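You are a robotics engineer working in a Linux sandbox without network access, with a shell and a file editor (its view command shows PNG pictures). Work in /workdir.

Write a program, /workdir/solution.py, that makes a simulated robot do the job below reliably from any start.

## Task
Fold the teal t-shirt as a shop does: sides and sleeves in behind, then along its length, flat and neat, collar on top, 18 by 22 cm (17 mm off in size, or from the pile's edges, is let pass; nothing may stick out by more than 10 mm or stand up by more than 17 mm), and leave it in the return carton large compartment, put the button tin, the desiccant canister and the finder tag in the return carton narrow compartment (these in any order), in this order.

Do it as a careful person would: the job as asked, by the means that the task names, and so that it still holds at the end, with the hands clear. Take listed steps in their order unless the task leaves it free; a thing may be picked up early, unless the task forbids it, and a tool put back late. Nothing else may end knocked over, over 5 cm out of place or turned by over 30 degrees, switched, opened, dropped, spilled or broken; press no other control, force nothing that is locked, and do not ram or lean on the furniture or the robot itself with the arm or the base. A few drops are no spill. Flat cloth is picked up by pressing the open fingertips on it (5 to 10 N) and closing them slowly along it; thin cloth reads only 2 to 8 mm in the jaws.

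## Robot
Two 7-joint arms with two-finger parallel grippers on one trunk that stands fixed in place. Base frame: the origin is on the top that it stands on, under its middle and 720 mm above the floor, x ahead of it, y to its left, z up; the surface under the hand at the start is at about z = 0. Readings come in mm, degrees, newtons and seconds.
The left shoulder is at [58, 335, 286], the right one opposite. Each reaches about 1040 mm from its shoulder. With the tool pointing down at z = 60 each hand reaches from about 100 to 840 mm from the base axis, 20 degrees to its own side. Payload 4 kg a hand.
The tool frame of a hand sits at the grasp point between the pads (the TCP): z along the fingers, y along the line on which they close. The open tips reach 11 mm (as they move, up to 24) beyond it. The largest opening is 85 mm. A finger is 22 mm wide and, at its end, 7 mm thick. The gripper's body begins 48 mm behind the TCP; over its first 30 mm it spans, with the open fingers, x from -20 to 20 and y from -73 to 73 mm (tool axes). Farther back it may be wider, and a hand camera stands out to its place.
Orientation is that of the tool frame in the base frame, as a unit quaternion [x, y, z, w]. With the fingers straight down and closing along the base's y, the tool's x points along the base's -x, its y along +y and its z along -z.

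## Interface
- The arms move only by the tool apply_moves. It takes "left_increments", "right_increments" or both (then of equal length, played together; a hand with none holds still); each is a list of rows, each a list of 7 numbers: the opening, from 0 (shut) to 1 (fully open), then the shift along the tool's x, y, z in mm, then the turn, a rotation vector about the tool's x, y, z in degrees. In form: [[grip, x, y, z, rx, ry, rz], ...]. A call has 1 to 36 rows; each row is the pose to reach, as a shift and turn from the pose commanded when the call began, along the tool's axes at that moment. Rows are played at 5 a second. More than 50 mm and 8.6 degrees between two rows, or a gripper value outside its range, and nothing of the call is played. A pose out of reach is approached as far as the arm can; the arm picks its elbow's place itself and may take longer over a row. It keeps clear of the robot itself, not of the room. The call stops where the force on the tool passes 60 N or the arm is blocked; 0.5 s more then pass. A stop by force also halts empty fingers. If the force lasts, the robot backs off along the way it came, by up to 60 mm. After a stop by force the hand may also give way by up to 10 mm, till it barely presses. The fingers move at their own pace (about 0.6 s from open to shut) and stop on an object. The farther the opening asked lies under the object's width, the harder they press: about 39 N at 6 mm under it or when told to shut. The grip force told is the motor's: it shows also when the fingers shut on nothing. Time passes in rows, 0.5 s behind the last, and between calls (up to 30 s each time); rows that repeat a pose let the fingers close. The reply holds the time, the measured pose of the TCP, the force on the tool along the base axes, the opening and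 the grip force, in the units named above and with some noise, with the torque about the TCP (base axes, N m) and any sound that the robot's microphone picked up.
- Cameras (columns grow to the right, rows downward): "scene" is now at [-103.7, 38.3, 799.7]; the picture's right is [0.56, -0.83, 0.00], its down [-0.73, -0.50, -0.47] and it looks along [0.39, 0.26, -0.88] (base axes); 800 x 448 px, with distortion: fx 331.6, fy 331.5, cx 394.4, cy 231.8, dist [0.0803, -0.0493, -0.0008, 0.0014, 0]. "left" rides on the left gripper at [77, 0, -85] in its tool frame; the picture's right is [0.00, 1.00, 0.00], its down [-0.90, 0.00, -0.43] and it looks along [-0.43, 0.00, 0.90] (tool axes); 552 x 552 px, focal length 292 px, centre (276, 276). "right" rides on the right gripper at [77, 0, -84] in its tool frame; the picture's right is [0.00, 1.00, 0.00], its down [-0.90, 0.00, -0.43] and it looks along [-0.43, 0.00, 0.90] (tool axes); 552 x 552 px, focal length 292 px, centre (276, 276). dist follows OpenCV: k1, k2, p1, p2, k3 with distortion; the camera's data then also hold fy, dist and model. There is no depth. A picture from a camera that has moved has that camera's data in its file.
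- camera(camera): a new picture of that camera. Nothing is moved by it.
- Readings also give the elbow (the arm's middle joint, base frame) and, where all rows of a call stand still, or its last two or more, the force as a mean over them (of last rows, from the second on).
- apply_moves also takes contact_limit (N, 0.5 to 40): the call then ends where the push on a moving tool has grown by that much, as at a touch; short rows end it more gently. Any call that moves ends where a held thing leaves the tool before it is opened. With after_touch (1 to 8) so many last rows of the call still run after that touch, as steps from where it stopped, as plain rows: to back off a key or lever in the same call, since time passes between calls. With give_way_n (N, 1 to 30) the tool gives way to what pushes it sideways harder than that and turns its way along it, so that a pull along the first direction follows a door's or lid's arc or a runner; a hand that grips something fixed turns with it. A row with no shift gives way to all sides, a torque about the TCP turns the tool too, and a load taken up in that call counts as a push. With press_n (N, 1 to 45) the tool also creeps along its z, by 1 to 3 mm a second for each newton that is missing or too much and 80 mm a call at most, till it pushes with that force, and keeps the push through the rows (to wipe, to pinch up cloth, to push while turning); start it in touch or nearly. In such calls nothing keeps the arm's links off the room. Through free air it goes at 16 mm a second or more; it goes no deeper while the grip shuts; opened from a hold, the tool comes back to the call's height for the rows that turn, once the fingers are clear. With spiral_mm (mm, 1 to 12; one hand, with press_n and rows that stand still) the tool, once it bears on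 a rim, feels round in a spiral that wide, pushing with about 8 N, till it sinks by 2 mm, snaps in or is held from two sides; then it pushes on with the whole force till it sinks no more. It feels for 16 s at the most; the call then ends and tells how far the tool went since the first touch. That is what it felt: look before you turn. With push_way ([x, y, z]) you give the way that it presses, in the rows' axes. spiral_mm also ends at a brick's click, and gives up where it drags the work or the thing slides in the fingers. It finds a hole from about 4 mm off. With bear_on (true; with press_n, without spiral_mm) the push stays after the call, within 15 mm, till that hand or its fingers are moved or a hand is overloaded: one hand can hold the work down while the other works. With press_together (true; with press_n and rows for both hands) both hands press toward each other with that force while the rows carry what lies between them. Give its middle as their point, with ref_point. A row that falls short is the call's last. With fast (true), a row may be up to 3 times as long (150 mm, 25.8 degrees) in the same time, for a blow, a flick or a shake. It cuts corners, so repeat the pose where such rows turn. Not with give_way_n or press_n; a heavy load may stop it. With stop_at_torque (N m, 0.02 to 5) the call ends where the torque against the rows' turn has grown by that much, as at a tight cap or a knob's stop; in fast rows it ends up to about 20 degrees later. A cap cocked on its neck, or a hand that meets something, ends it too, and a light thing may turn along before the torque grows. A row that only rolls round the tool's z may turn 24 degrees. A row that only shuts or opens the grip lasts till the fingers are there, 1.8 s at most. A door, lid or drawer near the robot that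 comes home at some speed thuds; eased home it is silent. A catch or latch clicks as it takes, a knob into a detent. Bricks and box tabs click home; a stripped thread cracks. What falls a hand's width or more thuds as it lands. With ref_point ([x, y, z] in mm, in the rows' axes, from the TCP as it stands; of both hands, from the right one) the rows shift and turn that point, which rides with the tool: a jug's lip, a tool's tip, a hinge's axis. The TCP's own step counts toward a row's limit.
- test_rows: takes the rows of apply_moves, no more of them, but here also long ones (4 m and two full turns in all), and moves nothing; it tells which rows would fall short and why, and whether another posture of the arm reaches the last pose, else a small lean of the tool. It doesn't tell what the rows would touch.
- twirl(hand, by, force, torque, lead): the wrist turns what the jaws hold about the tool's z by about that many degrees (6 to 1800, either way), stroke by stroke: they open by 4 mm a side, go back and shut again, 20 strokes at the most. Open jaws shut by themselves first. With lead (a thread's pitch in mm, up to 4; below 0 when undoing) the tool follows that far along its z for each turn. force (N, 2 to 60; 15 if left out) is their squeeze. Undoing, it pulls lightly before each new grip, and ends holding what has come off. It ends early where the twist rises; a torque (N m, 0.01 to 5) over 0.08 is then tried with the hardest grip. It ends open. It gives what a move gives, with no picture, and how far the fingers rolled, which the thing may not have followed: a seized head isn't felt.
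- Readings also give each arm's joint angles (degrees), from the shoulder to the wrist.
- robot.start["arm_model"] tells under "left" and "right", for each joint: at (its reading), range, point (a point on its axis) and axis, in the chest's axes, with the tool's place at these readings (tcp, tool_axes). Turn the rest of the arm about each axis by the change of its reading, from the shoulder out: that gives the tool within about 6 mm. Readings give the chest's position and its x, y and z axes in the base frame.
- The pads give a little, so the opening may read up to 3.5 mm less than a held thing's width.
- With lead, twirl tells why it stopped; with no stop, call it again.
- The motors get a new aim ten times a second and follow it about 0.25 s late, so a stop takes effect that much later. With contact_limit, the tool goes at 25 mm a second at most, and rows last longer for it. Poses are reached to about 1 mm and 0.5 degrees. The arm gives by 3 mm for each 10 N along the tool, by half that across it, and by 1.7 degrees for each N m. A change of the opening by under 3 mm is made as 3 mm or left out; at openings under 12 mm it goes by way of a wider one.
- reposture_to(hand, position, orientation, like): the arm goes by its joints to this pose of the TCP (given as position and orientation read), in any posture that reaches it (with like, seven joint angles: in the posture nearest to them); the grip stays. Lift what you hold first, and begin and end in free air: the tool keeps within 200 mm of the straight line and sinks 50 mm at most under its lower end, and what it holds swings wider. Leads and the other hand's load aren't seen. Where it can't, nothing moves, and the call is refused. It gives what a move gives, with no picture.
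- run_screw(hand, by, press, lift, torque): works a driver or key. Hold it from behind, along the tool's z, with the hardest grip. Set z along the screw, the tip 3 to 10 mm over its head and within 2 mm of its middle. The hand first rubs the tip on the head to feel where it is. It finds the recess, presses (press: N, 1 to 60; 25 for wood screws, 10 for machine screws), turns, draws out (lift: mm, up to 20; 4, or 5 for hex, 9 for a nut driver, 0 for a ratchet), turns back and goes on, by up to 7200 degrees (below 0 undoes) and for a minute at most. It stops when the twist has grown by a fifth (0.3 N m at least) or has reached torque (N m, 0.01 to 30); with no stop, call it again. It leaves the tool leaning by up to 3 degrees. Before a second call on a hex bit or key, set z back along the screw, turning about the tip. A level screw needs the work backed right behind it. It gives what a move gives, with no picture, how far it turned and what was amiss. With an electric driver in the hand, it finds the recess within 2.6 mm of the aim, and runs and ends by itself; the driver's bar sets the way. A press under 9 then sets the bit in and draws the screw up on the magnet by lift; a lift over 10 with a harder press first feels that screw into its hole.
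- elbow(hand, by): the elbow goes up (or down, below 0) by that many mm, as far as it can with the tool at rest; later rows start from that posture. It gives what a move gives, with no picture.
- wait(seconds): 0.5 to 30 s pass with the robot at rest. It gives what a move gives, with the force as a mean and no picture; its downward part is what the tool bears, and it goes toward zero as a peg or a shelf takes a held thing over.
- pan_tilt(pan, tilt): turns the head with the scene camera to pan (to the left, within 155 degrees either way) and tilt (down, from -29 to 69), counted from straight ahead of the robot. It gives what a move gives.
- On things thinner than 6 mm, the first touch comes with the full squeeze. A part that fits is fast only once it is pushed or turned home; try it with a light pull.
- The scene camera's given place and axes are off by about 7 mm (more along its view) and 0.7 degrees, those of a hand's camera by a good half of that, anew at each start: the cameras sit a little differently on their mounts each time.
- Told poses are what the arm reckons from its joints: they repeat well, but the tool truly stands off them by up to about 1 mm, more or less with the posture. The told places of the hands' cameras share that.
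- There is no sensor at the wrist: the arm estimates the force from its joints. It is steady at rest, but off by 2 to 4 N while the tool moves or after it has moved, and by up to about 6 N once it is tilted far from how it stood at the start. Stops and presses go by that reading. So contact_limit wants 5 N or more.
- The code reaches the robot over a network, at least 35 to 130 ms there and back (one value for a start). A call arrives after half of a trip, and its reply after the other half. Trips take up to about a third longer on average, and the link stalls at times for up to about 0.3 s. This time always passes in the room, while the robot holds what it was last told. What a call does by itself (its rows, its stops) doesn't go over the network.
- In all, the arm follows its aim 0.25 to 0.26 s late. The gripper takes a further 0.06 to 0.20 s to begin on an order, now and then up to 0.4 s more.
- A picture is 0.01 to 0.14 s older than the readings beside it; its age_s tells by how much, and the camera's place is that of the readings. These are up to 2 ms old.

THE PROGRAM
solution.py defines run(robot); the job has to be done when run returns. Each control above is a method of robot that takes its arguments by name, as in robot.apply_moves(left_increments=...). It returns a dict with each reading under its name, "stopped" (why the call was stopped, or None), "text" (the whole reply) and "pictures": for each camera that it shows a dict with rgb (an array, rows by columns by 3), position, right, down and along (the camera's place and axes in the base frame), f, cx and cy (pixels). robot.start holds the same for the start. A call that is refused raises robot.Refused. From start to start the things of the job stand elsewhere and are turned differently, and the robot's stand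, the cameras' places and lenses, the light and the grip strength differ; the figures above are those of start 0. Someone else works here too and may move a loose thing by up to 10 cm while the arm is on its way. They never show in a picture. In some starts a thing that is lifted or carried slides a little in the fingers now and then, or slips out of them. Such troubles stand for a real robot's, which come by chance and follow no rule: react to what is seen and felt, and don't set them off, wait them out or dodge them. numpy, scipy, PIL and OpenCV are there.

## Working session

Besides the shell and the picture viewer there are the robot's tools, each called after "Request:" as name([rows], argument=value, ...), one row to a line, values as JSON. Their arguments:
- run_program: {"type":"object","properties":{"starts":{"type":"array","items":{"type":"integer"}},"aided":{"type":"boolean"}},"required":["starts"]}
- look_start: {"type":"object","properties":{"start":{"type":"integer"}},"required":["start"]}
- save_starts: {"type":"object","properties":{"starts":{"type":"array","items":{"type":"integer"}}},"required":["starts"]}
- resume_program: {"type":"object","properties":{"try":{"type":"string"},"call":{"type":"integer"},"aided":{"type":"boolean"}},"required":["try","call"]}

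Start 0 reads:
time: 0.0
left_position: [421.3, 623.4, 338.0]
left_orientation: [0.0, 1.0, 0.0, 0.0]
left_ft_force: [0.0, 0.0, 0.0]
left_moment: [0.0, 0.0, 0.0]
left_width: 85.2
left_grip_force: 0.1
left_joint angles: [-25.6, 21.6, 21.1, 74.9, -7.6, 84.9, -134.0]
left_elbow: [199.1, 403.1, 676.1]
right_position: [374.9, 31.1, 302.6]
right_orientation: [0.0, 1.0, 0.0, 0.0]
right_ft_force: [0.0, 0.0, 0.0]
right_moment: [0.0, 0.0, 0.0]
right_width: 85.2
right_grip_force: 0.1
right_joint angles: [49.2, 23.8, 0.8, 76.9, -0.3, 79.2, 131.5]
right_elbow: [175.0, -205.1, 670.9]
chest position: [0.1, 0.1, 285.6]
chest axes: [[1.0, 0.0, 0.0], [0.0, 1.0, 0.0], [0.0, 0.0, 1.0]]
head pan, tilt: [34.3, 62.1]
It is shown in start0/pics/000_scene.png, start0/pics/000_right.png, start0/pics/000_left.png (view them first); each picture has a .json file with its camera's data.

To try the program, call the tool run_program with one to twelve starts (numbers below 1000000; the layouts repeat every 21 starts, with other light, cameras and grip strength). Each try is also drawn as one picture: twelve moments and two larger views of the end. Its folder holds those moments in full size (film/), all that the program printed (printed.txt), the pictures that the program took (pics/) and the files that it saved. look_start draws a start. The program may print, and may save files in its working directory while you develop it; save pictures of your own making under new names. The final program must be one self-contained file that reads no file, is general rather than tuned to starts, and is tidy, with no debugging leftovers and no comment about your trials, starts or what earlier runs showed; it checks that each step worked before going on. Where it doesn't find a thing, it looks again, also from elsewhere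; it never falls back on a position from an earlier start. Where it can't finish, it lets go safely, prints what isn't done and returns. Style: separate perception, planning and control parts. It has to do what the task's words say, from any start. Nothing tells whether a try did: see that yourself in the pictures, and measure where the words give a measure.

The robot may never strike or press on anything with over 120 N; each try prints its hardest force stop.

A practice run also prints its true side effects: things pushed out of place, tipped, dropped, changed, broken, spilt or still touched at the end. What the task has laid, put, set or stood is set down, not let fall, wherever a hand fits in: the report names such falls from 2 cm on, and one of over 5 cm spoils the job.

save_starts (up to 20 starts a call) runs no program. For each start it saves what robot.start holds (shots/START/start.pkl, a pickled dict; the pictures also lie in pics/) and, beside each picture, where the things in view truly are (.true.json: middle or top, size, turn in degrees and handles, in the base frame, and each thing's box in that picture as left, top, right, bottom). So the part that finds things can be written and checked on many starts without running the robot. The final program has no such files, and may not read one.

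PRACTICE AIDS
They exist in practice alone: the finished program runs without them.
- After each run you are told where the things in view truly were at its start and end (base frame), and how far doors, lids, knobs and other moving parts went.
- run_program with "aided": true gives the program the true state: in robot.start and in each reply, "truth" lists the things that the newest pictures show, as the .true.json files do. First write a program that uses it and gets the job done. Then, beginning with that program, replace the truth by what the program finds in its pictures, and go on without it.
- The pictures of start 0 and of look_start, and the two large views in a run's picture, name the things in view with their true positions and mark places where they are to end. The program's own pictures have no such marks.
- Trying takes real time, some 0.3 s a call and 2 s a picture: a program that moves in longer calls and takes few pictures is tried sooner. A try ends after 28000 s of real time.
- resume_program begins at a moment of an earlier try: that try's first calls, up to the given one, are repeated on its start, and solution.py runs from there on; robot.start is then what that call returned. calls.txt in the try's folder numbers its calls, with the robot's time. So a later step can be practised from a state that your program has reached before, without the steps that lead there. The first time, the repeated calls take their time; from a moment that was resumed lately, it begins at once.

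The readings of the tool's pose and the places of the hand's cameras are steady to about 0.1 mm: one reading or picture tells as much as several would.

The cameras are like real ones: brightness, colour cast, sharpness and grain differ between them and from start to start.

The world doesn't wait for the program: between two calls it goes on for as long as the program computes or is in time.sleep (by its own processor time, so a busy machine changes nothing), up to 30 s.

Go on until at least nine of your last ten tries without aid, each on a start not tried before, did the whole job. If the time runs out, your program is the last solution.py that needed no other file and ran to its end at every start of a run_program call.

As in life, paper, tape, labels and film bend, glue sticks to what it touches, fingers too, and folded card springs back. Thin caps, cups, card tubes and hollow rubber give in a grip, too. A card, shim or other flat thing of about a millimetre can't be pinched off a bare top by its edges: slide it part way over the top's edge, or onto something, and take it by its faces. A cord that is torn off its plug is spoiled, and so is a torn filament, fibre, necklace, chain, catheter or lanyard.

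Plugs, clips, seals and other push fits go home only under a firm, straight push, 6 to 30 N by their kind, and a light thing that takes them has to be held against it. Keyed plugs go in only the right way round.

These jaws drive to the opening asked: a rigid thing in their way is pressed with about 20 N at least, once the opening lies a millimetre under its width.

```bash
cd /workdir; ls -laR . | head -50; cat start0/pics/*.json; nproc; free -g; python3 -V; pip list 2>/dev/null
```

```text
.:
total 16
drwxr-xr-x  4 agent agent 4096 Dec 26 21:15 .
drwxr-xr-x 22 root  root  4096 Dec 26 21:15 ..
drwxr-xr-x  2 agent agent 4096 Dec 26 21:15 pics
drwxr-xr-x  3 agent agent 4096 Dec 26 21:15 start0

./pics:
total 8
drwxr-xr-x 2 agent agent 4096 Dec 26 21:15 .
drwxr-xr-x 4 agent agent 4096 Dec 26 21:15 ..

./start0:
total 12
drwxr-xr-x 3 agent agent 4096 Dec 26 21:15 .
drwxr-xr-x 4 agent agent 4096 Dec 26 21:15 ..
drwxr-xr-x 2 agent agent 4096 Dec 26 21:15 pics

./start0/pics:
total 1140
drwxr-xr-x 2 agent agent   4096 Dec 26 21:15 .
drwxr-xr-x 3 agent agent   4096 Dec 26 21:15 ..
-rw-r--r-- 1 agent agent    187 Jan  1  1970 000_left.json
-rw-r--r-- 1 agent agent 375380 Jan  1  1970 000_left.png
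-rw-r--r-- 1 agent agent    190 Jan  1  1970 000_right.json
-rw-r--r-- 1 agent agent 335985 Jan  1  1970 000_right.png
-rw-r--r-- 1 agent agent    274 Jan  1  1970 000_scene.json
-rw-r--r-- 1 agent agent 426300 Jan  1  1970 000_scene.png
{"position": [344.0, 624.3, 423.9], "right": [0.0001, 1.0, 0.0], "down": [0.9025, -0.0001, 0.4307], "along": [0.4307, -0.0, -0.9025], "f": 292.3, "cx": 276.0, "cy": 276.0, "age_s": 0.033}{"position": [298.4, 31.3, 386.5], "right": [-0.0001, 1.0, 0.0006], "down": [0.9019, -0.0002, 0.432], "along": [0.432, 0.0006, -0.9019], "f": 292.3, "cx": 276.0, "cy": 276.0, "age_s": 0.023}{"position": [-103.7, 38.3, 799.7], "right": [0.5629, -0.8265, 0.0], "down": [-0.7302, -0.4973, -0.4685], "along": [0.3872, 0.2637, -0.8835], "f": 331.6, "cx": 394.4, "cy": 231.8, "fy": 331.5, "dist": [0.0803, -0.0493, -0.0008, 0.0014, 0], "model": "radial", "age_s": 0.039}2
               total        used        free      shared  buff/cache   available
Mem:               3           0           3           0           0           3
Swap:              0           0           0
Python 3.13.15
```

View /workdir/start0/pics/000_scene.png

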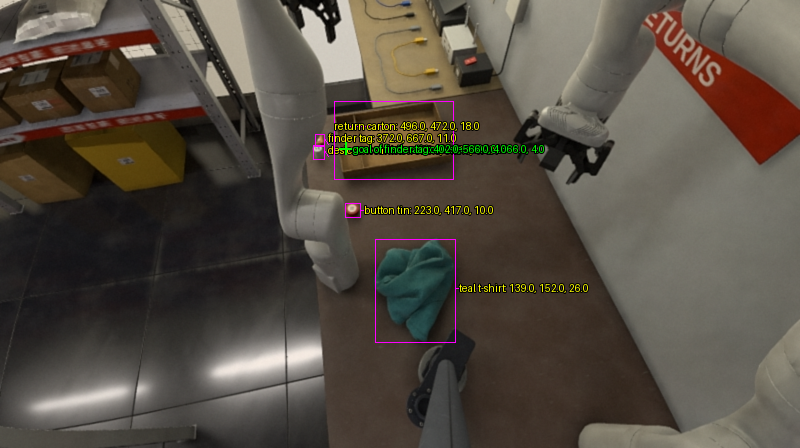

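View /workdir/start0/pics/000_right.png

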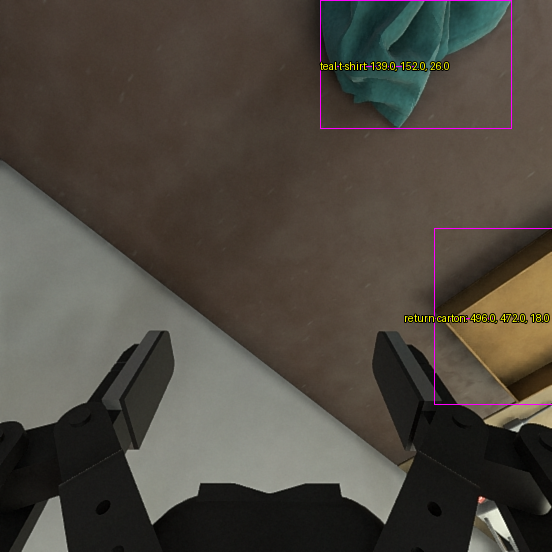

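View /workdir/start0/pics/000_left.png

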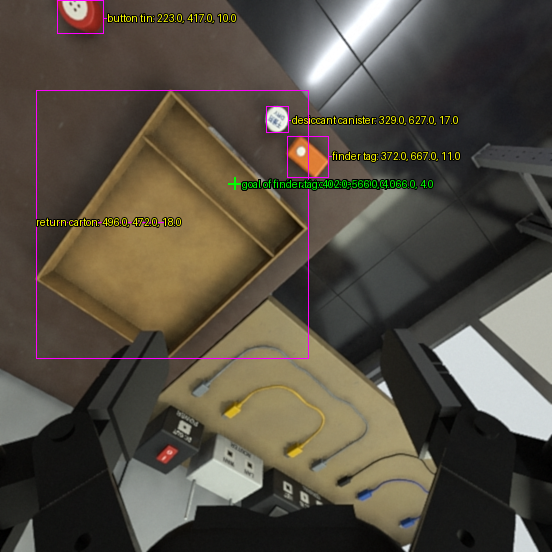

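Request:
save_starts(starts=[0,1,2,3,4,5,6,7,8,9,10,11,12,13,14,15,16,17,18,19])

```text
shots/0: start.pkl, pics/000_scene.true.json, pics/000_right.true.json, pics/000_left.true.json
shots/1: start.pkl, pics/000_scene.true.json, pics/000_right.true.json, pics/000_left.true.json
shots/2: start.pkl, pics/000_scene.true.json, pics/000_right.true.json, pics/000_left.true.json
shots/3: start.pkl, pics/000_scene.true.json, pics/000_right.true.json, pics/000_left.true.json
shots/4: start.pkl, pics/000_scene.true.json, pics/000_right.true.json, pics/000_left.true.json
shots/5: start.pkl, pics/000_scene.true.json, pics/000_right.true.json, pics/000_left.true.json
shots/6: start.pkl, pics/000_scene.true.json, pics/000_right.true.json, pics/000_left.true.json
shots/7: start.pkl, pics/000_scene.true.json, pics/000_right.true.json, pics/000_left.true.json
shots/8: start.pkl, pics/000_scene.true.json, pics/000_right.true.json, pics/000_left.true.json
shots/9: start.pkl, pics/000_scene.true.json, pics/000_right.true.json, pics/000_left.true.json
shots/10: start.pkl, pics/000_scene.true.json, pics/000_right.true.json, pics/000_left.true.json
shots/11: start.pkl, pics/000_scene.true.json, pics/000_right.true.json, pics/000_left.true.json
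shots/12: start.pkl, pics/000_scene.true.json, pics/000_right.true.json, pics/000_left.true.json
shots/13: start.pkl, pics/000_scene.true.json, pics/000_right.true.json, pics/000_left.true.json
shots/14: start.pkl, pics/000_scene.true.json, pics/000_right.true.json, pics/000_left.true.json
shots/15: start.pkl, pics/000_scene.true.json, pics/000_right.true.json, pics/000_left.true.json
shots/16: start.pkl, pics/000_scene.true.json, pics/000_right.true.json, pics/000_left.true.json
shots/17: start.pkl, pics/000_scene.true.json, pics/000_right.true.json, pics/000_left.true.json
shots/18: start.pkl, pics/000_scene.true.json, pics/000_right.true.json, pics/000_left.true.json
shots/19: start.pkl, pics/000_scene.true.json, pics/000_right.true.json, pics/000_left.true.json
```

```bash
cd /workdir; ls -R shots | head -40; ls pics | head; python3 -c "
import numpy, scipy, cv2, PIL; print(numpy.__version__, scipy.__version__, cv2.__version__, PIL.__version__)"; which gcc g++ cc clang; python3 -c "import sys; print(sys.path)"; ls $(python3 -c "import site; print(site.getsitepackages()[0])")
```

```text
shots:
0
1
10
11
12
13
14
15
16
17
18
19
2
3
4
5
6
7
8
9

shots/0:
pics
start.pkl

shots/0/pics:
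000_left.json
000_left.png
000_left.true.json
000_right.json
000_right.png
000_right.true.json
000_scene.json
000_scene.png
000_scene.true.json

shots/1:
pics
start.pkl
2.3.5 1.16.1 4.12.0 12.3.0
OpenGL
PIL
__pycache__
absl
absl_py-2.2.2.dist-info
etils
etils-1.12.0.dist-info
fsspec
fsspec-2024.12.0.dist-info
glfw
glfw-2.10.0.dist-info
importlib_resources
importlib_resources-6.4.4.dist-info
mujoco
mujoco-3.10.0.dist-info
mujoco.libs
numpy
numpy-2.3.5.dist-info
numpy.libs
pillow-12.3.0.dist-info
pillow.libs
pyopengl-3.1.10.dist-info
scipy
scipy-1.16.1.dist-info
scipy.libs
typing_extensions-4.15.0.dist-info
typing_extensions.py
zipp
zipp-3.21.0.dist-infowhich: no gcc in (/usr/local/sbin:/usr/local/bin:/usr/sbin:/usr/bin:/sbin:/bin)
which: no g++ in (/usr/local/sbin:/usr/local/bin:/usr/sbin:/usr/bin:/sbin:/bin)
which: no cc in (/usr/local/sbin:/usr/local/bin:/usr/sbin:/usr/bin:/sbin:/bin)
which: no clang in (/usr/local/sbin:/usr/local/bin:/usr/sbin:/usr/bin:/sbin:/bin)
```

```bash
cd /workdir; cat shots/0/pics/000_scene.true.json; echo; python3 -c "
import pickle, numpy as np
s=pickle.load(open('shots/0/start.pkl','rb'))
for k,v in s.items():
    if k=='pictures':
        for c,p in v.items(): print(c,{a:(b if a!='rgb' else b.shape) for a,b in p.items()})
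    else: print(k,':',v)
"
mkdir -p view; python3 -c "
from PIL import Image
for g in range(0,20,6):
    M=Image.new('RGB',(1600,448*3))
    for i in range(g,min(20,g+6)):
        M.paste(Image.open(f'shots/{i}/pics/000_scene.png'),(((i-g)%2)*800,((i-g)//2)*448))
    M.save(f'view/scenes{g}.png')
"
```

```text
{"time_s": 0.0, "things": [{"name": "return carton large compartment", "top": [518.0, 451.0, 4.0], "size": [220.0, 263.0], "yaw": -135.0}, {"name": "teal t-shirt", "centre": [139.0, 152.0, 26.0], "corners": [[187.0, 259.0, 5.0], [68.0, 223.0, 31.0], [37.0, 62.0, 7.0], [245.0, 106.0, 8.0]], "top_z": 73.0, "own_corners": [[131.0, 135.0, 1.0], [192.0, 163.0, 1.0], [230.0, 181.0, 5.0], [59.0, 95.0, 1.0]], "lies_open": 0.24, "neck": [254.0, 140.0, 1.0], "box": [375, 239, 455, 342]}, {"name": "button tin", "centre": [223.0, 417.0, 10.0], "size": [37.0, 37.0, 20.0], "yaw": -147.0, "tilt": 0, "foot_top_z": [0.0, 20.0], "box": [345, 203, 360, 217]}, {"name": "return carton narrow compartment", "top": [402.0, 566.0, 4.0], "size": [220.0, 58.0], "yaw": -135.0}, {"name": "desiccant canister", "centre": [329.0, 627.0, 17.0], "size": [26.0, 26.0, 34.0], "yaw": -123.0, "tilt": 0, "foot_top_z": [0.0, 34.0], "box": [313, 145, 324, 159]}, {"name": "finder tag", "centre": [372.0, 667.0, 11.0], "size": [28.0, 50.0, 21.0], "yaw": 142.0, "tilt": 0, "foot_top_z": [0.0, 21.0], "box": [315, 134, 324, 146]}, {"name": "return carton", "centre": [496.0, 472.0, 18.0], "size": [226.0, 330.0, 36.0], "yaw": -135.0, "tilt": 0, "foot_top_z": [0.0, 36.0], "box": [334, 101, 453, 179]}]}
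stopped : None
text : time: 0.0
left_position: [421.3, 623.4, 338.0]
left_orientation: [0.0, 1.0, 0.0, 0.0]
left_ft_force: [0.0, 0.0, 0.0]
left_moment: [0.0, 0.0, 0.0]
left_width: 85.2
left_grip_force: 0.1
left_joint angles: [-25.6, 21.6, 21.1, 74.9, -7.6, 84.9, -134.0]
left_elbow: [199.1, 403.1, 676.1]
right_position: [374.9, 31.1, 302.6]
right_orientation: [0.0, 1.0, 0.0, 0.0]
right_ft_force: [0.0, 0.0, 0.0]
right_moment: [0.0, 0.0, 0.0]
right_width: 85.2
right_grip_force: 0.1
right_joint angles: [49.2, 23.8, 0.8, 76.9, -0.3, 79.2, 131.5]
right_elbow: [175.0, -205.1, 670.9]
chest position: [0.1, 0.1, 285.6]
chest axes: [[1.0, 0.0, 0.0], [0.0, 1.0, 0.0], [0.0, 0.0, 1.0]]
head pan, tilt: [34.3, 62.1]
time : 0.0
left_position : [421.3, 623.4, 338.0]
left_orientation : [0.0, 1.0, 0.0, 0.0]
left_ft_force : [0.0, 0.0, 0.0]
left_moment : [0.0, 0.0, 0.0]
left_width : 85.2
left_grip_force : 0.1
left_joint angles : [-25.6, 21.6, 21.1, 74.9, -7.6, 84.9, -134.0]
left_elbow : [199.1, 403.1, 676.1]
right_position : [374.9, 31.1, 302.6]
right_orientation : [0.0, 1.0, 0.0, 0.0]
right_ft_force : [0.0, 0.0, 0.0]
right_moment : [0.0, 0.0, 0.0]
right_width : 85.2
right_grip_force : 0.1
right_joint angles : [49.2, 23.8, 0.8, 76.9, -0.3, 79.2, 131.5]
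right_elbow : [175.0, -205.1, 670.9]
chest position : [0.1, 0.1, 285.6]
chest axes : [[1.0, 0.0, 0.0], [0.0, 1.0, 0.0], [0.0, 0.0, 1.0]]
head pan, tilt : [34.3, 62.1]
scene {'position': array([-103.7,   38.3,  799.7]), 'right': array([ 0.5629, -0.8265,  0.    ]), 'down': array([-0.7302, -0.4973, -0.4685]), 'along': array([ 0.3872,  0.2637, -0.8835]), 'f': 331.6, 'cx': 394.4, 'cy': 231.8, 'fy': 331.5, 'dist': array([ 0.0803, -0.0493, -0.0008,  0.0014,  0.    ]), 'model': 'radial', 'age_s': 0.039, 'rgb': (448, 800, 3)}
right {'position': array([298.4,  31.3, 386.5]), 'right': array([-1.e-04,  1.e+00,  6.e-04]), 'down': array([ 9.019e-01, -2.000e-04,  4.320e-01]), 'along': array([ 4.320e-01,  6.000e-04, -9.019e-01]), 'f': 292.3, 'cx': 276.0, 'cy': 276.0, 'age_s': 0.023, 'rgb': (552, 552, 3)}
left {'position': array([344. , 624.3, 423.9]), 'right': array([1.e-04, 1.e+00, 0.e+00]), 'down': array([ 9.025e-01, -1.000e-04,  4.307e-01]), 'along': array([ 0.4307, -0.    , -0.9025]), 'f': 292.3, 'cx': 276.0, 'cy': 276.0, 'age_s': 0.033, 'rgb': (552, 552, 3)}
arm_model : {'left': {'at': [-25.56, 21.59, 21.1, 74.86, -7.61, 84.94, -133.98], 'range': [[-175.0, 175.0], [-126.0, 126.0], [-175.0, 175.0], [2.0, 145.0], [-175.0, 175.0], [-117.0, 117.0], [-175.0, 175.0]], 'point': [[60.0, 330.0, -128.3], [57.7, 334.8, 0.0], [124.8, 374.0, 195.7], [199.1, 403.0, 390.4], [347.8, 547.8, 371.1], [421.3, 623.6, 361.7], [421.3, 623.5, 194.3]], 'axis': [[0.0, 0.0, -1.0], [-0.4315, 0.9021, 0.0], [0.3319, 0.1588, 0.9298], [-0.7046, 0.6972, 0.1325], [0.6921, 0.7163, -0.0886], [-0.7191, 0.6949, 0.0006], [-0.0007, 0.0001, -1.0]], 'slides': [False, False, False, False, False, False, False], 'tcp': [421.2, 623.5, 52.2], 'tool_axes': [[-1.0, 0.0006, 0.0007], [0.0006, 1.0, 0.0001], [-0.0007, 0.0001, -1.0]]},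 'right': {'at': [49.24, 23.83, 0.78, 76.94, -0.33, 79.19, 131.53], 'range': [[-175.0, 175.0], [-126.0, 126.0], [-175.0, 175.0], [2.0, 145.0], [-175.0, 175.0], [-117.0, 117.0], [-175.0, 175.0]], 'point': [[60.0, -330.0, -128.3], [64.1, -333.5, 0.0], [124.4, -273.3, 192.5], [175.1, -204.7, 384.9], [306.1, -47.2, 346.0], [375.0, 30.8, 326.2], [374.9, 31.0, 158.7]], 'axis': [[0.0, 0.0, 1.0], [-0.7574, 0.6529, 0.0], [-0.2637, -0.306, -0.9148], [-0.7492, 0.6623, -0.0055], [-0.6514, -0.7354, 0.1867], [-0.7485, 0.6631, 0.0001], [-0.0005, -0.0007, 1.0]], 'slides': [False, False, False, False, False, False, False], 'tcp': [375.0, 31.1, 16.7], 'tool_axes': [[-1.0, 0.0002, -0.0005], [0.0002, 1.0, 0.0007], [0.0005, 0.0007, -1.0]]}}
```

View /workdir/view/scenes0.png

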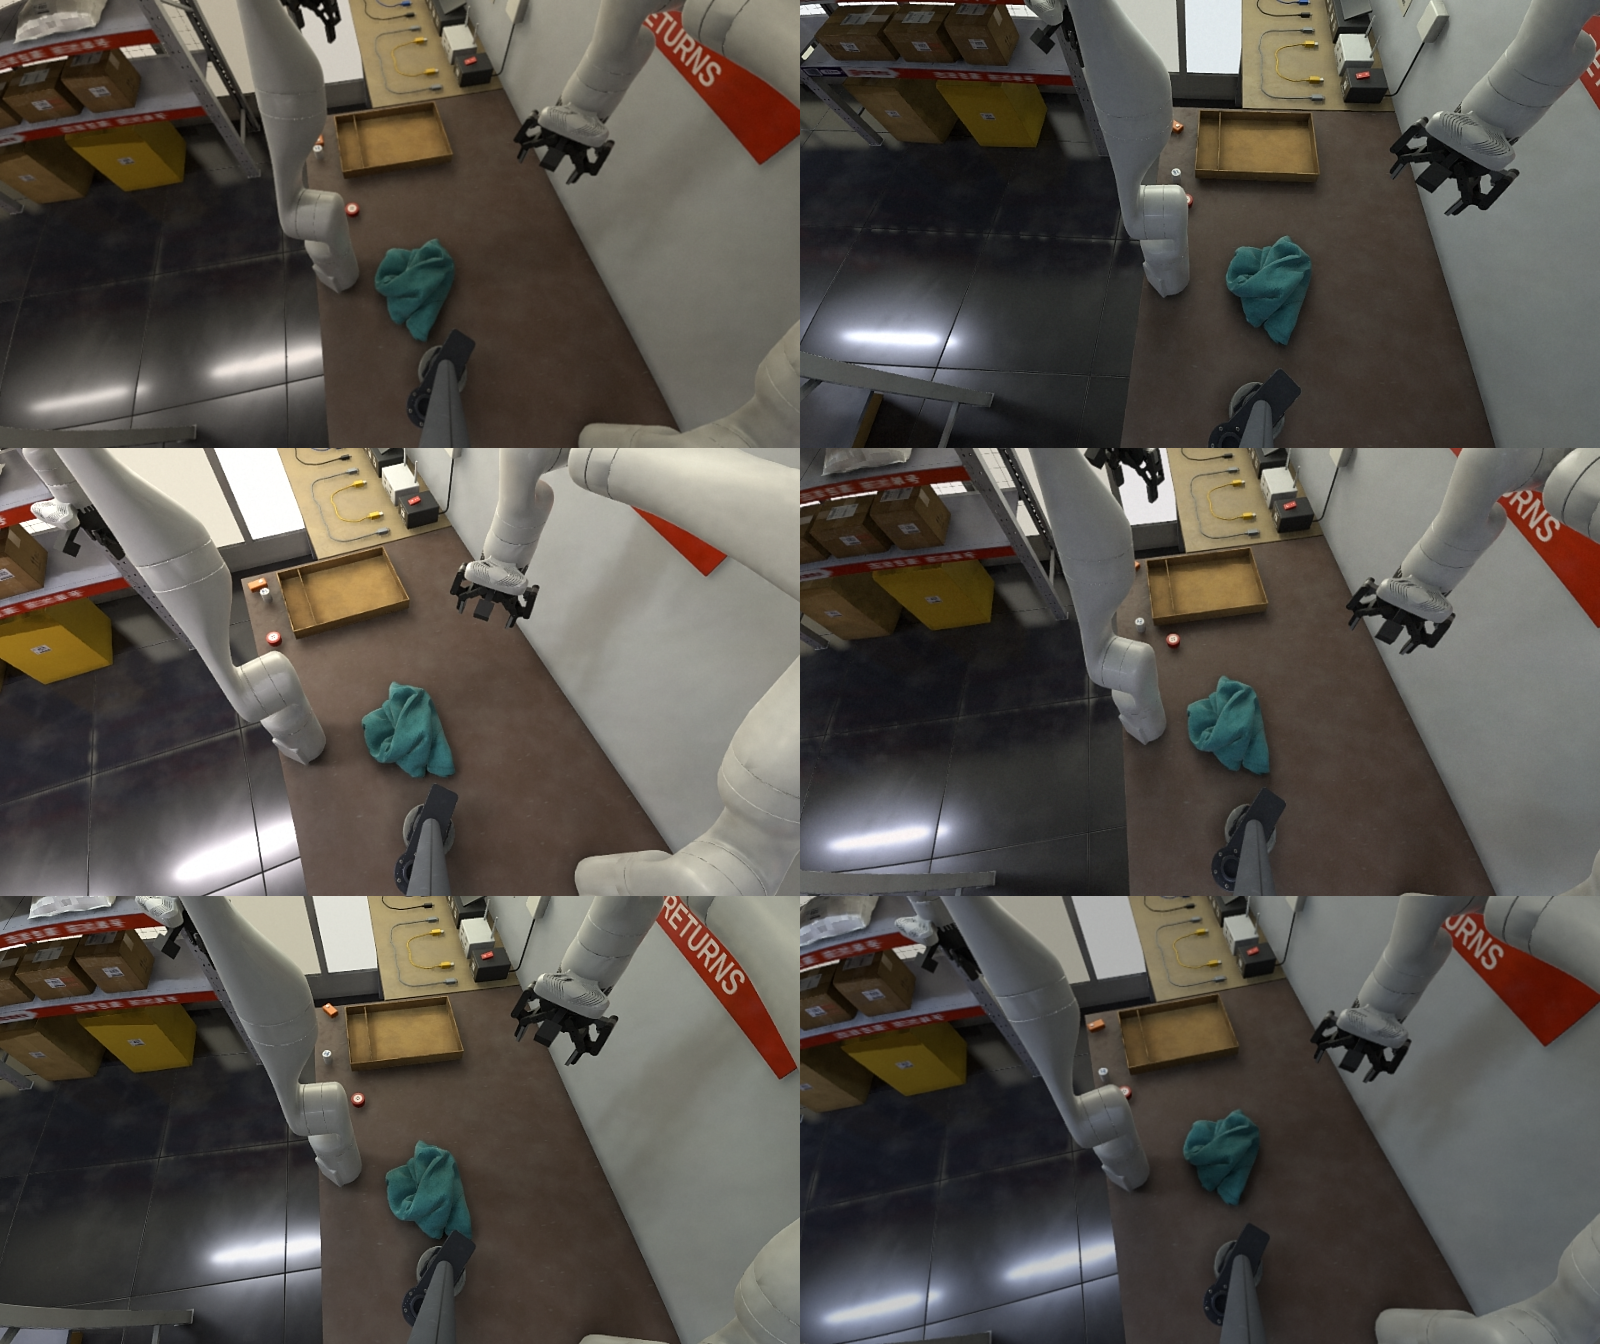

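View /workdir/view/scenes6.png

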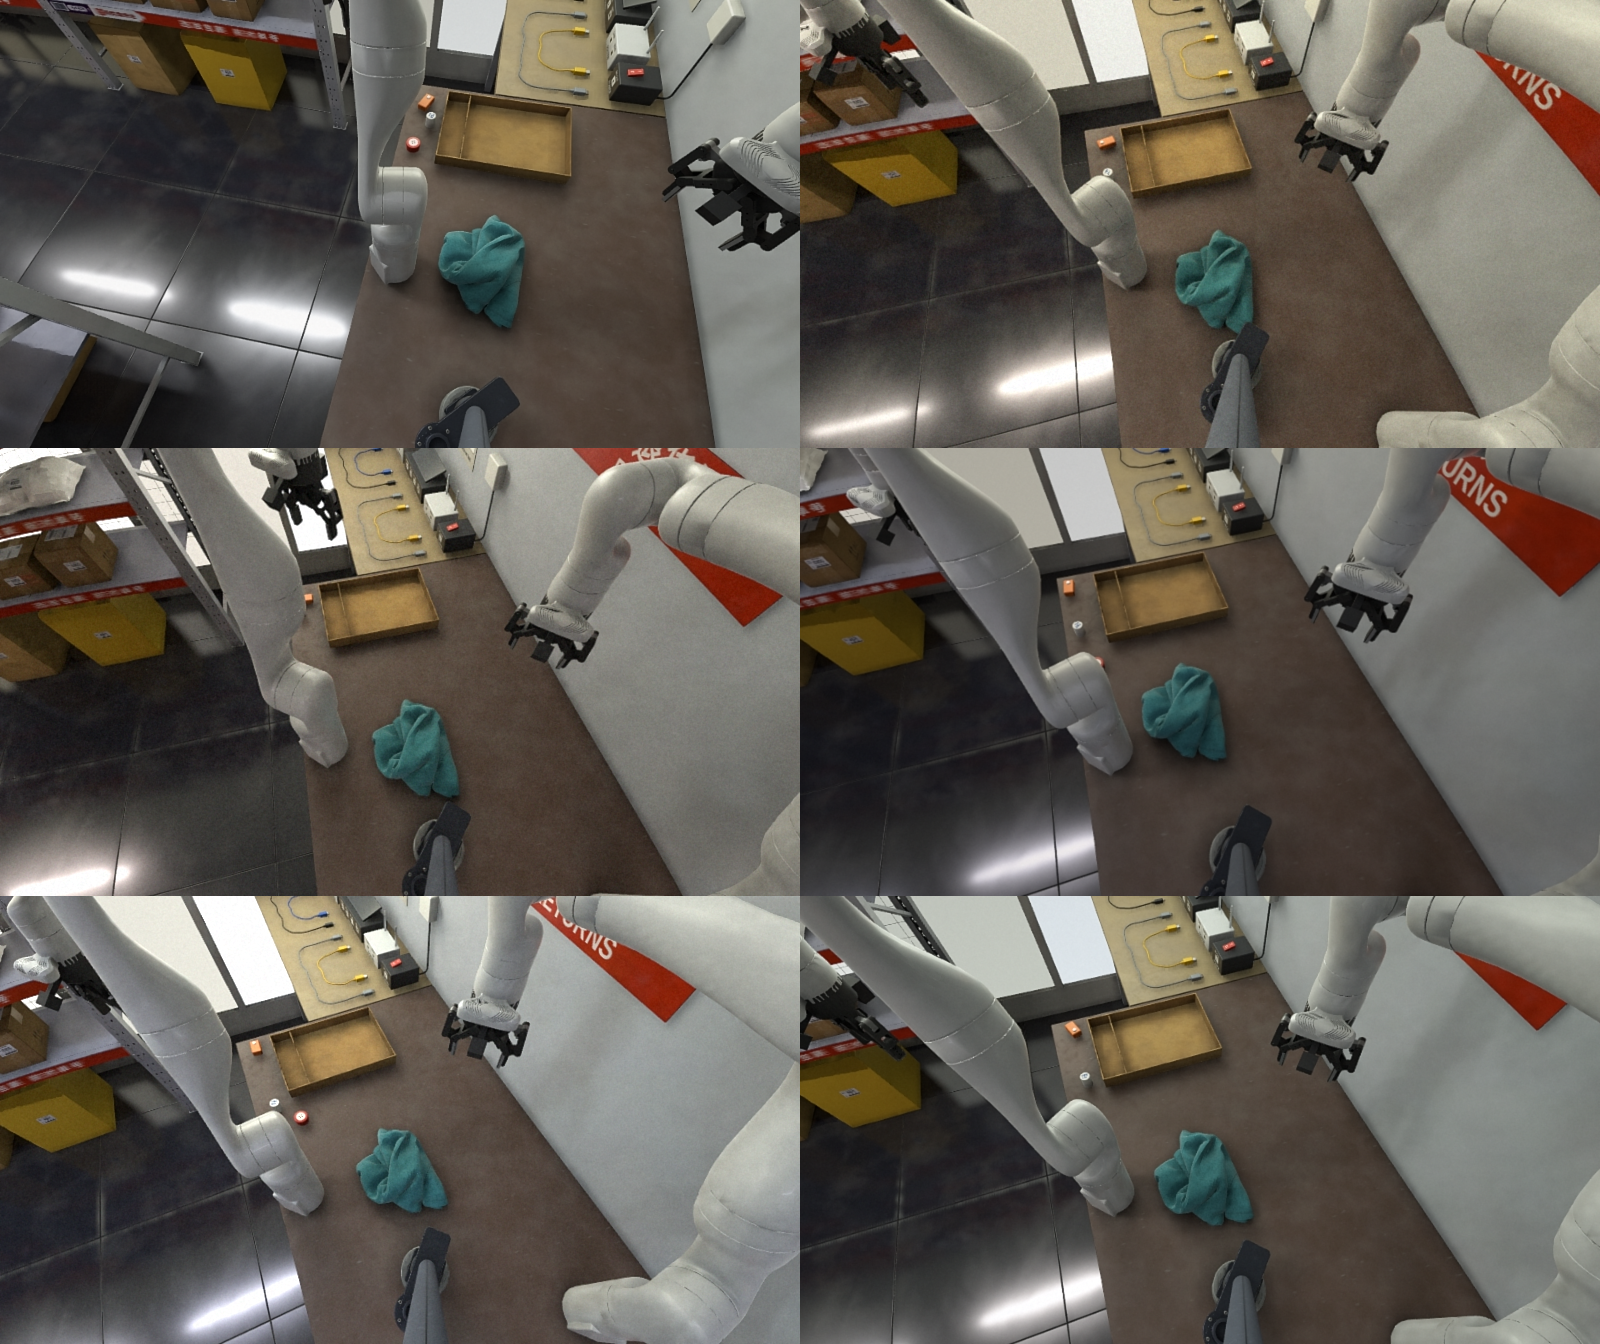

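View /workdir/view/scenes12.png

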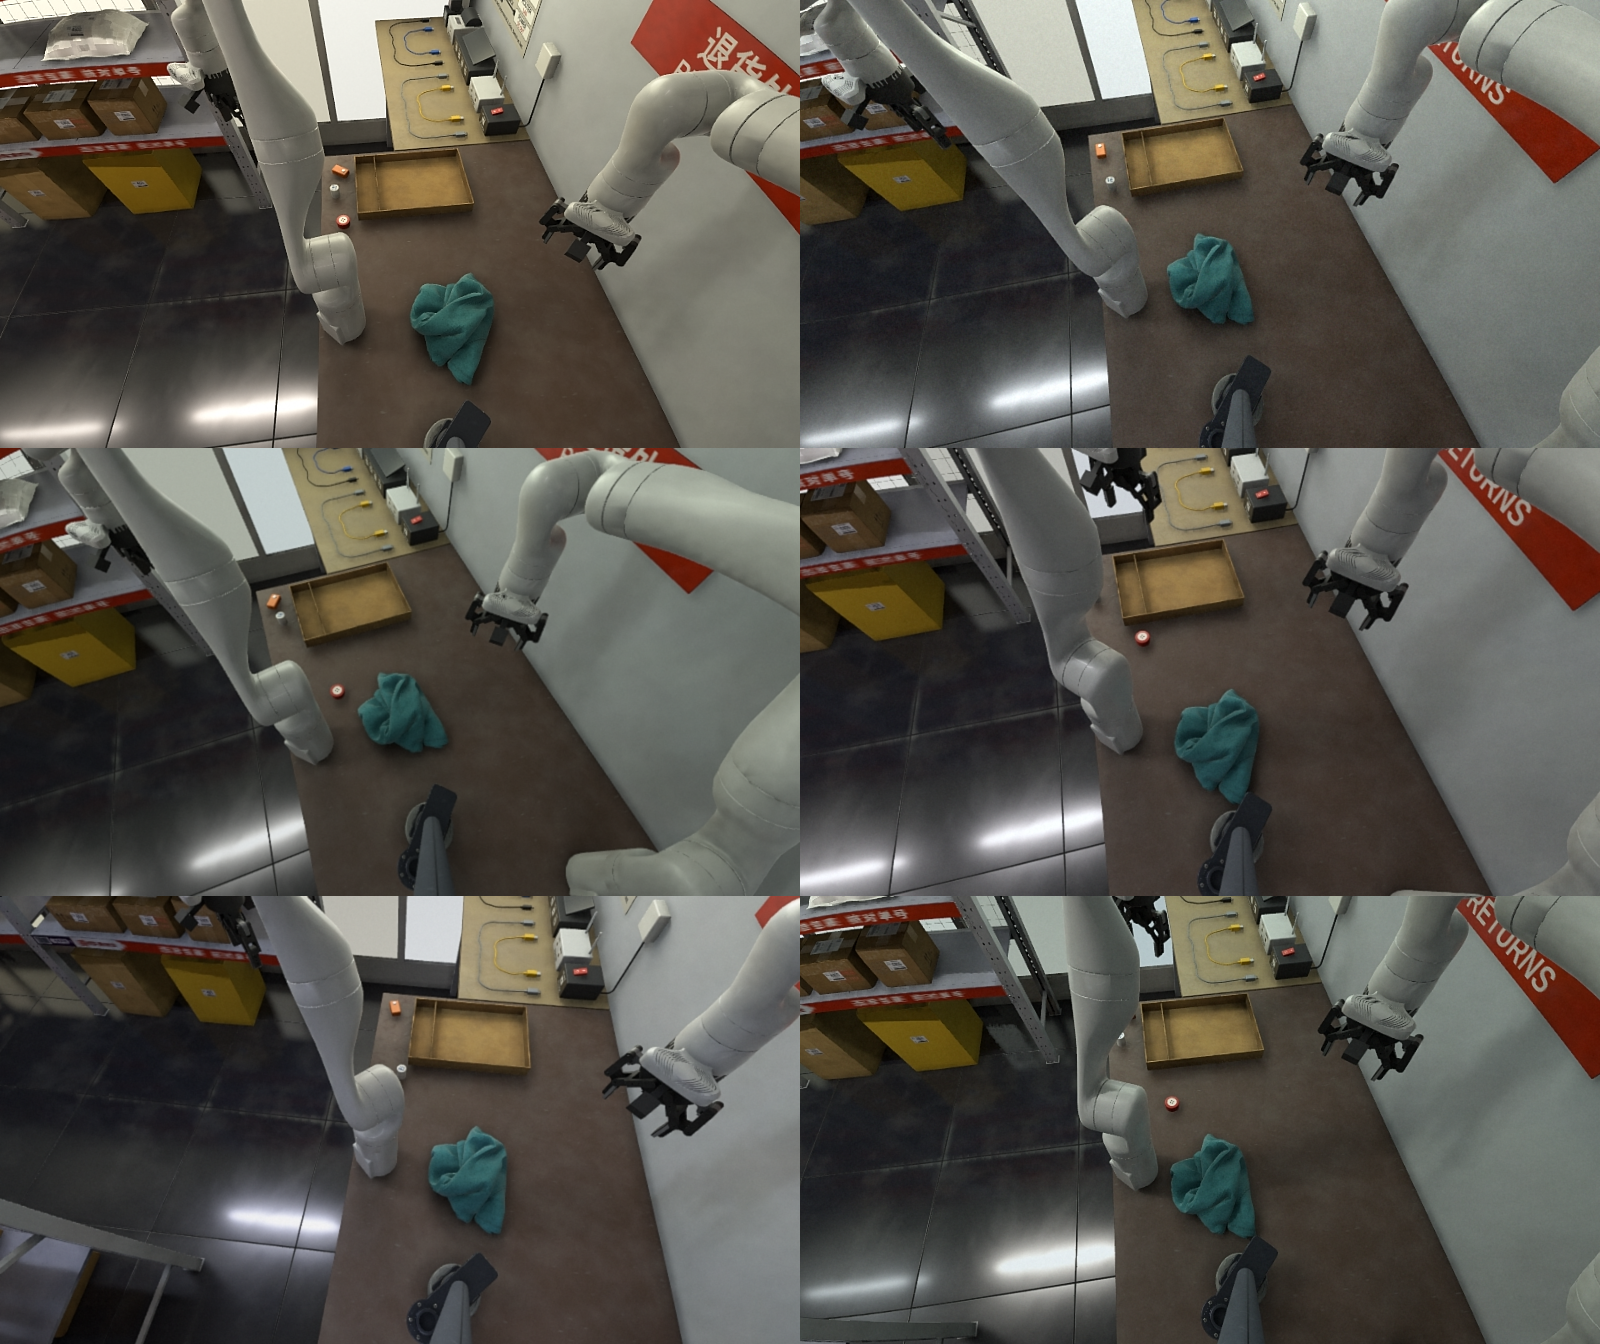

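Request:
save_starts(starts=[20,21,22,23])

```text
shots/20: start.pkl, pics/000_scene.true.json, pics/000_right.true.json, pics/000_left.true.json
shots/21: start.pkl, pics/000_scene.true.json, pics/000_right.true.json, pics/000_left.true.json
shots/22: start.pkl, pics/000_scene.true.json, pics/000_right.true.json, pics/000_left.true.json
shots/23: start.pkl, pics/000_scene.true.json, pics/000_right.true.json, pics/000_left.true.json
```

```bash
cd /workdir; cat > truthlib.py <<'E'
import json,pickle,numpy as np
def truth(i):
    d={}
    for c in ('scene','left','right'):
        try:
            for t in json.load(open(f'shots/{i}/pics/000_{c}.true.json'))['things']: d.setdefault(t['name'],t)
        except Exception as e: pass
    return d
def start(i): return pickle.load(open(f'shots/{i}/start.pkl','rb'))
E
python3 -c "
from truthlib import *
np.set_printoptions(precision=0,suppress=True,linewidth=200)
for i in range(24):
    d=truth(i); s=start(i)
    t=d['teal t-shirt']; c=np.array(t['centre']); n=np.array(t['neck'])
    a=np.arctan2(*(n-c)[1::-1]); R=np.array([[np.cos(a),np.sin(a)],[-np.sin(a),np.cos(a)]])
    oc=(np.array(t['own_corners'])-c)[:,:2]@R.T
    print(i,c,round(np.degrees(a)),round(np.linalg.norm((n-c)[:2])),oc.ravel(),t['top_z'],t['lies_open'],'| carton',d['return carton']['centre'],d['return carton']['yaw'],d['return carton']['size'])
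for i in range(24):
    d=truth(i); s=start(i)
    print(i,[ (d[k]['centre'],d[k]['yaw']) if k in d else None for k in ('button tin','desiccant canister','finder tag')], s['left_position'],s['right_position'],s['head pan, tilt'])
"
```

```text
0 [139. 152.  26.] -6 116 [ -6. -18.  52.  16.  87.  38. -74. -65.] 73.0 0.24 | carton [496.0, 472.0, 18.0] -135.0 [226.0, 330.0, 36.0]Traceback (most recent call last):
  File "<string>", line 9, in <module>
    print(i,c,round(np.degrees(a)),round(np.linalg.norm((n-c)[:2])),oc.ravel(),t['top_z'],t['lies_open'],'| carton',d['return carton']['centre'],d['return carton']['yaw'],d['return carton']['size'])
                                                                                                                    ~^^^^^^^^^^^^^^^^^
KeyError: 'return carton'
```

```bash
cd /workdir; cat shots/1/pics/000_scene.true.json; echo; python3 -c "
from truthlib import *
np.set_printoptions(precision=0,suppress=True,linewidth=200)
for i in range(24):
    d=truth(i); s=start(i)
    t=d['teal t-shirt']; c=np.array(t['centre']); n=np.array(t['neck'])
    a=np.arctan2(*(n-c)[1::-1]); R=np.array([[np.cos(a),np.sin(a)],[-np.sin(a),np.cos(a)]])
    oc=(np.array(t['own_corners'])-c)[:,:2]@R.T
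    k=d['return carton large compartment']
    print(i,c,round(np.degrees(a)),round(np.linalg.norm((n-c)[:2])),oc.ravel(),t['top_z'],t['lies_open'],'| carton',k['top'],k['yaw'],k['size'])
for i in range(24):
    d=truth(i); s=start(i)
    print(i,[ (d[k]['centre'],d[k]['yaw']) if k in d else None for k in ('button tin','desiccant canister','finder tag')], s['left_position'],s['right_position'],s['head pan, tilt'])
"
```

```text
{"time_s": 0.0, "things": [{"name": "return carton large compartment", "top": [518.0, 451.0, 4.0], "size": [220.0, 263.0], "yaw": -135.0}, {"name": "teal t-shirt", "centre": [219.0, 156.0, 26.0], "corners": [[238.0, 272.0, 5.0], [132.0, 207.0, 31.0], [144.0, 42.0, 7.0], [333.0, 139.0, 8.0]], "top_z": 73.0, "own_corners": [[216.0, 138.0, 1.0], [267.0, 181.0, 1.0], [300.0, 207.0, 5.0], [156.0, 80.0, 1.0]], "lies_open": 0.24, "neck": [333.0, 174.0, 1.0], "box": [426, 235, 512, 345]}, {"name": "button tin", "centre": [225.0, 462.0, 10.0], "size": [37.0, 37.0, 20.0], "yaw": -16.0, "tilt": 0, "foot_top_z": [0.0, 20.0], "box": [385, 193, 393, 209]}, {"name": "return carton narrow compartment", "top": [402.0, 566.0, 4.0], "size": [220.0, 58.0], "yaw": -135.0}, {"name": "desiccant canister", "centre": [258.0, 539.0, 17.0], "size": [26.0, 26.0, 34.0], "yaw": 75.0, "tilt": 0, "foot_top_z": [0.0, 34.0], "box": [371, 168, 381, 183]}, {"name": "finder tag", "centre": [378.0, 688.0, 11.0], "size": [28.0, 50.0, 21.0], "yaw": -171.0, "tilt": 0, "foot_top_z": [0.0, 21.0], "box": [372, 120, 384, 135]}]}
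0 [139. 152.  26.] -6 116 [ -6. -18.  52.  16.  87.  38. -74. -65.] 73.0 0.24 | carton [518.0, 451.0, 4.0] -135.0 [220.0, 263.0]
1 [219. 156.  26.] 9 115 [ -6. -17.  51.  17.  88.  38. -74. -65.] 73.0 0.24 | carton [518.0, 451.0, 4.0] -135.0 [220.0, 263.0]
2 [181. 120.  26.] 25 115 [ -6. -17.  52.  17.  88.  38. -74. -65.] 73.0 0.24 | carton [518.0, 451.0, 4.0] -135.0 [220.0, 263.0]
3 [173. 160.  26.] 26 115 [ -6. -18.  51.  16.  87.  38. -74. -66.] 73.0 0.24 | carton [518.0, 451.0, 4.0] -135.0 [220.0, 263.0]
4 [135. 116.  26.] 30 115 [ -6. -18.  51.  17.  87.  38. -73. -66.] 73.0 0.24 | carton [518.0, 451.0, 4.0] -135.0 [220.0, 263.0]
5 [221. 153.  26.] -5 116 [ -6. -18.  51.  16.  87.  38. -74. -66.] 73.0 0.24 | carton [518.0, 451.0, 4.0] -135.0 [220.0, 263.0]
6 [221. 209.  26.] 25 115 [ -6. -17.  52.  16.  88.  38. -75. -65.] 73.0 0.24 | carton [518.0, 451.0, 4.0] -135.0 [220.0, 263.0]
7 [144. 123.  26.] 14 114 [ -7. -18.  50.  16.  87.  38. -74. -67.] 73.0 0.24 | carton [447.0, 380.0, 4.0] -135.0 [220.0, 263.0]
8 [162. 138.  26.] 26 115 [ -6. -17.  52.  17.  87.  38. -74. -66.] 73.0 0.24 | carton [518.0, 451.0, 4.0] -135.0 [220.0, 263.0]
9 [218. 227.  26.] 20 116 [ -5. -17.  52.  16.  88.  38. -74. -65.] 73.0 0.24 | carton [518.0, 451.0, 4.0] -135.0 [220.0, 263.0]
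10 [199. 129.  26.] 29 115 [ -7. -18.  50.  16.  87.  38. -74. -66.] 73.0 0.24 | carton [518.0, 451.0, 4.0] -135.0 [220.0, 263.0]
11 [176. 159.  26.] 31 114 [ -6. -18.  51.  16.  87.  38. -74. -66.] 73.0 0.24 | carton [518.0, 451.0, 4.0] -135.0 [220.0, 263.0]
12 [218. 131.  26.] 0 115 [ -7. -18.  51.  16.  87.  39. -73. -67.] 73.0 0.24 | carton [518.0, 451.0, 4.0] -135.0 [220.0, 263.0]
13 [201. 180.  26.] 30 116 [ -6. -18.  51.  17.  88.  38. -74. -66.] 73.0 0.24 | carton [518.0, 451.0, 4.0] -135.0 [220.0, 263.0]
14 [223. 164.  26.] 35 115 [ -6. -18.  51.  17.  88.  38. -74. -65.] 73.0 0.24 | carton [518.0, 451.0, 4.0] -135.0 [220.0, 263.0]
15 [155. 125.  26.] 3 115 [ -6. -18.  52.  16.  87.  39. -74. -66.] 73.0 0.24 | carton [518.0, 451.0, 4.0] -135.0 [220.0, 263.0]
16 [204. 151.  26.] 25 116 [ -6. -17.  52.  17.  88.  39. -75. -66.] 73.0 0.24 | carton [518.0, 451.0, 4.0] -135.0 [220.0, 263.0]
17 [135. 156.  25.] 27 114 [ -7. -18.  51.  17.  87.  38. -75. -65.] 73.0 0.24 | carton [518.0, 451.0, 4.0] -135.0 [220.0, 263.0]
18 [219. 171.  25.] 33 115 [ -7. -17.  51.  16.  87.  38. -74. -66.] 73.0 0.24 | carton [518.0, 451.0, 4.0] -135.0 [220.0, 263.0]
19 [229. 179.  26.] 21 115 [ -7. -18.  51.  17.  87.  38. -75. -65.] 73.0 0.24 | carton [518.0, 451.0, 4.0] -135.0 [220.0, 263.0]
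20 [165. 149.  26.] -5 115 [ -6. -18.  51.  16.  87.  38. -75. -66.] 73.0 0.24 | carton [518.0, 451.0, 4.0] -135.0 [220.0, 263.0]
21 [139. 152.  26.] -6 116 [ -6. -18.  52.  16.  87.  38. -74. -65.] 73.0 0.24 | carton [518.0, 451.0, 4.0] -135.0 [220.0, 263.0]
22 [219. 157.  26.] 8 115 [ -6. -18.  51.  17.  88.  38. -74. -67.] 73.0 0.24 | carton [518.0, 451.0, 4.0] -135.0 [220.0, 263.0]
23 [181. 120.  26.] 25 115 [ -6. -17.  52.  17.  88.  38. -74. -65.] 73.0 0.24 | carton [518.0, 451.0, 4.0] -135.0 [220.0, 263.0]
0 [([223.0, 417.0, 10.0], -147.0), ([329.0, 627.0, 17.0], -123.0), ([372.0, 667.0, 11.0], 142.0)] [421.3, 623.4, 338.0] [374.9, 31.1, 302.6] [34.3, 62.1]
1 [([225.0, 462.0, 10.0], -16.0), ([258.0, 539.0, 17.0], 75.0), ([378.0, 688.0, 11.0], -171.0)] [168.9, 662.3, 312.2] [370.6, 60.7, 338.6] [48.1, 60.7]
2 [([271.0, 558.0, 10.0], -47.0), ([386.0, 659.0, 17.0], 51.0), ([413.0, 710.0, 11.0], -126.0)] [206.2, 781.3, 243.8] [372.3, 54.8, 261.0] [24.2, 61.9]
3 [([286.0, 427.0, 10.0], -46.0), ([271.0, 532.0, 17.0], -151.0), ([427.0, 702.0, 11.0], 90.0)] [378.3, 569.0, 344.0] [375.9, 2.6, 283.2] [36.7, 62.6]
4 [([230.0, 425.0, 10.0], -98.0), ([288.0, 590.0, 17.0], -158.0), ([438.0, 716.0, 11.0], -11.0)] [168.9, 662.2, 338.1] [369.5, 71.2, 344.8] [37.0, 62.0]
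5 [([236.0, 480.0, 10.0], -165.0), ([254.0, 564.0, 17.0], -132.0), ([394.0, 708.0, 11.0], 61.0)] [206.3, 781.6, 266.7] [376.4, 7.3, 288.2] [30.7, 62.9]
6 [([284.0, 584.0, 10.0], 64.0), ([368.0, 623.0, 17.0], -152.0), ([400.0, 688.0, 11.0], -67.0)] [209.0, 781.3, 286.7] [373.0, 47.3, 331.7] [55.7, 63.2]
7 [([169.0, 479.0, 10.0], 78.0), ([248.0, 532.0, 17.0], 8.0), ([339.0, 614.0, 11.0], 57.0)] [64.7, 801.7, 308.4] [374.7, 34.7, 257.0] [31.6, 63.7]
8 [([199.0, 445.0, 10.0], 42.0), ([356.0, 660.0, 17.0], 83.0), ([406.0, 685.0, 11.0], 41.0)] [368.4, 528.9, 343.7] [376.1, 7.4, 255.3] [31.6, 59.5]
9 [([224.0, 490.0, 10.0], -41.0), ([291.0, 594.0, 17.0], 165.0), ([399.0, 714.0, 11.0], -52.0)] [205.7, 781.2, 245.0] [375.9, 9.1, 286.2] [28.7, 59.3]
10 [([246.0, 443.0, 10.0], -29.0), ([252.0, 525.0, 17.0], -61.0), ([419.0, 700.0, 11.0], -47.0)] [210.8, 780.6, 287.5] [373.9, 42.4, 299.0] [22.2, 61.1]
11 [([214.0, 514.0, 10.0], -49.0), ([289.0, 559.0, 17.0], -44.0), ([426.0, 701.0, 11.0], 155.0)] [64.1, 801.5, 254.0] [373.7, 45.7, 261.9] [25.9, 61.1]
12 [([265.0, 534.0, 10.0], -174.0), ([328.0, 627.0, 17.0], 35.0), ([402.0, 676.0, 11.0], -170.0)] [207.9, 781.4, 252.9] [375.9, 15.9, 248.2] [39.4, 55.7]
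13 [([208.0, 470.0, 10.0], -178.0), ([297.0, 578.0, 17.0], -133.0), ([383.0, 692.0, 11.0], -44.0)] [65.0, 801.0, 271.1] [374.5, 36.2, 289.1] [32.9, 60.0]
14 [([208.0, 350.0, 10.0], -98.0), ([350.0, 625.0, 17.0], -64.0), ([401.0, 692.0, 11.0], -77.0)] [207.4, 781.8, 240.9] [376.1, 21.1, 240.0] [25.2, 60.3]
15 [([289.0, 440.0, 10.0], 89.0), ([331.0, 630.0, 17.0], -127.0), ([399.0, 709.0, 11.0], -155.0)] [382.0, 497.6, 306.7] [373.7, 44.0, 300.3] [32.0, 61.9]
16 [([187.0, 457.0, 10.0], -161.0), ([262.0, 491.0, 17.0], 120.0), ([400.0, 694.0, 11.0], -29.0)] [64.2, 800.8, 287.2] [374.4, 34.6, 300.1] [51.7, 62.7]
17 [([250.0, 381.0, 10.0], 9.0), ([329.0, 634.0, 17.0], 94.0), ([430.0, 693.0, 11.0], 147.0)] [445.6, 606.7, 260.2] [372.1, 55.3, 309.4] [37.2, 61.5]
18 [([232.0, 490.0, 10.0], -169.0), ([282.0, 551.0, 17.0], -150.0), ([360.0, 655.0, 11.0], -138.0)] [206.3, 781.6, 300.7] [451.0, 89.1, 287.7] [32.3, 59.3]
19 [([268.0, 465.0, 10.0], -124.0), ([307.0, 591.0, 17.0], -10.0), ([436.0, 698.0, 11.0], 130.0)] [417.7, 625.7, 307.6] [374.2, 37.4, 252.6] [38.8, 53.9]
20 [([180.0, 406.0, 10.0], 117.0), ([222.0, 499.0, 17.0], 153.0), ([401.0, 713.0, 11.0], 132.0)] [208.5, 781.7, 303.5] [375.1, 31.3, 308.9] [30.7, 61.8]
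21 [([223.0, 417.0, 10.0], -147.0), ([329.0, 627.0, 17.0], -123.0), ([371.0, 667.0, 11.0], 142.0)] [210.3, 780.9, 258.6] [376.2, 20.2, 305.4] [25.6, 63.0]
22 [([224.0, 462.0, 10.0], -16.0), ([258.0, 539.0, 17.0], 75.0), ([378.0, 688.0, 11.0], -171.0)] [205.2, 781.5, 265.9] [369.3, 71.8, 303.4] [51.7, 56.8]
23 [([271.0, 558.0, 10.0], -47.0), ([386.0, 659.0, 17.0], 51.0), ([413.0, 710.0, 11.0], -126.0)] [168.9, 662.6, 309.6] [376.4, 4.8, 249.7] [35.5, 62.0]
```

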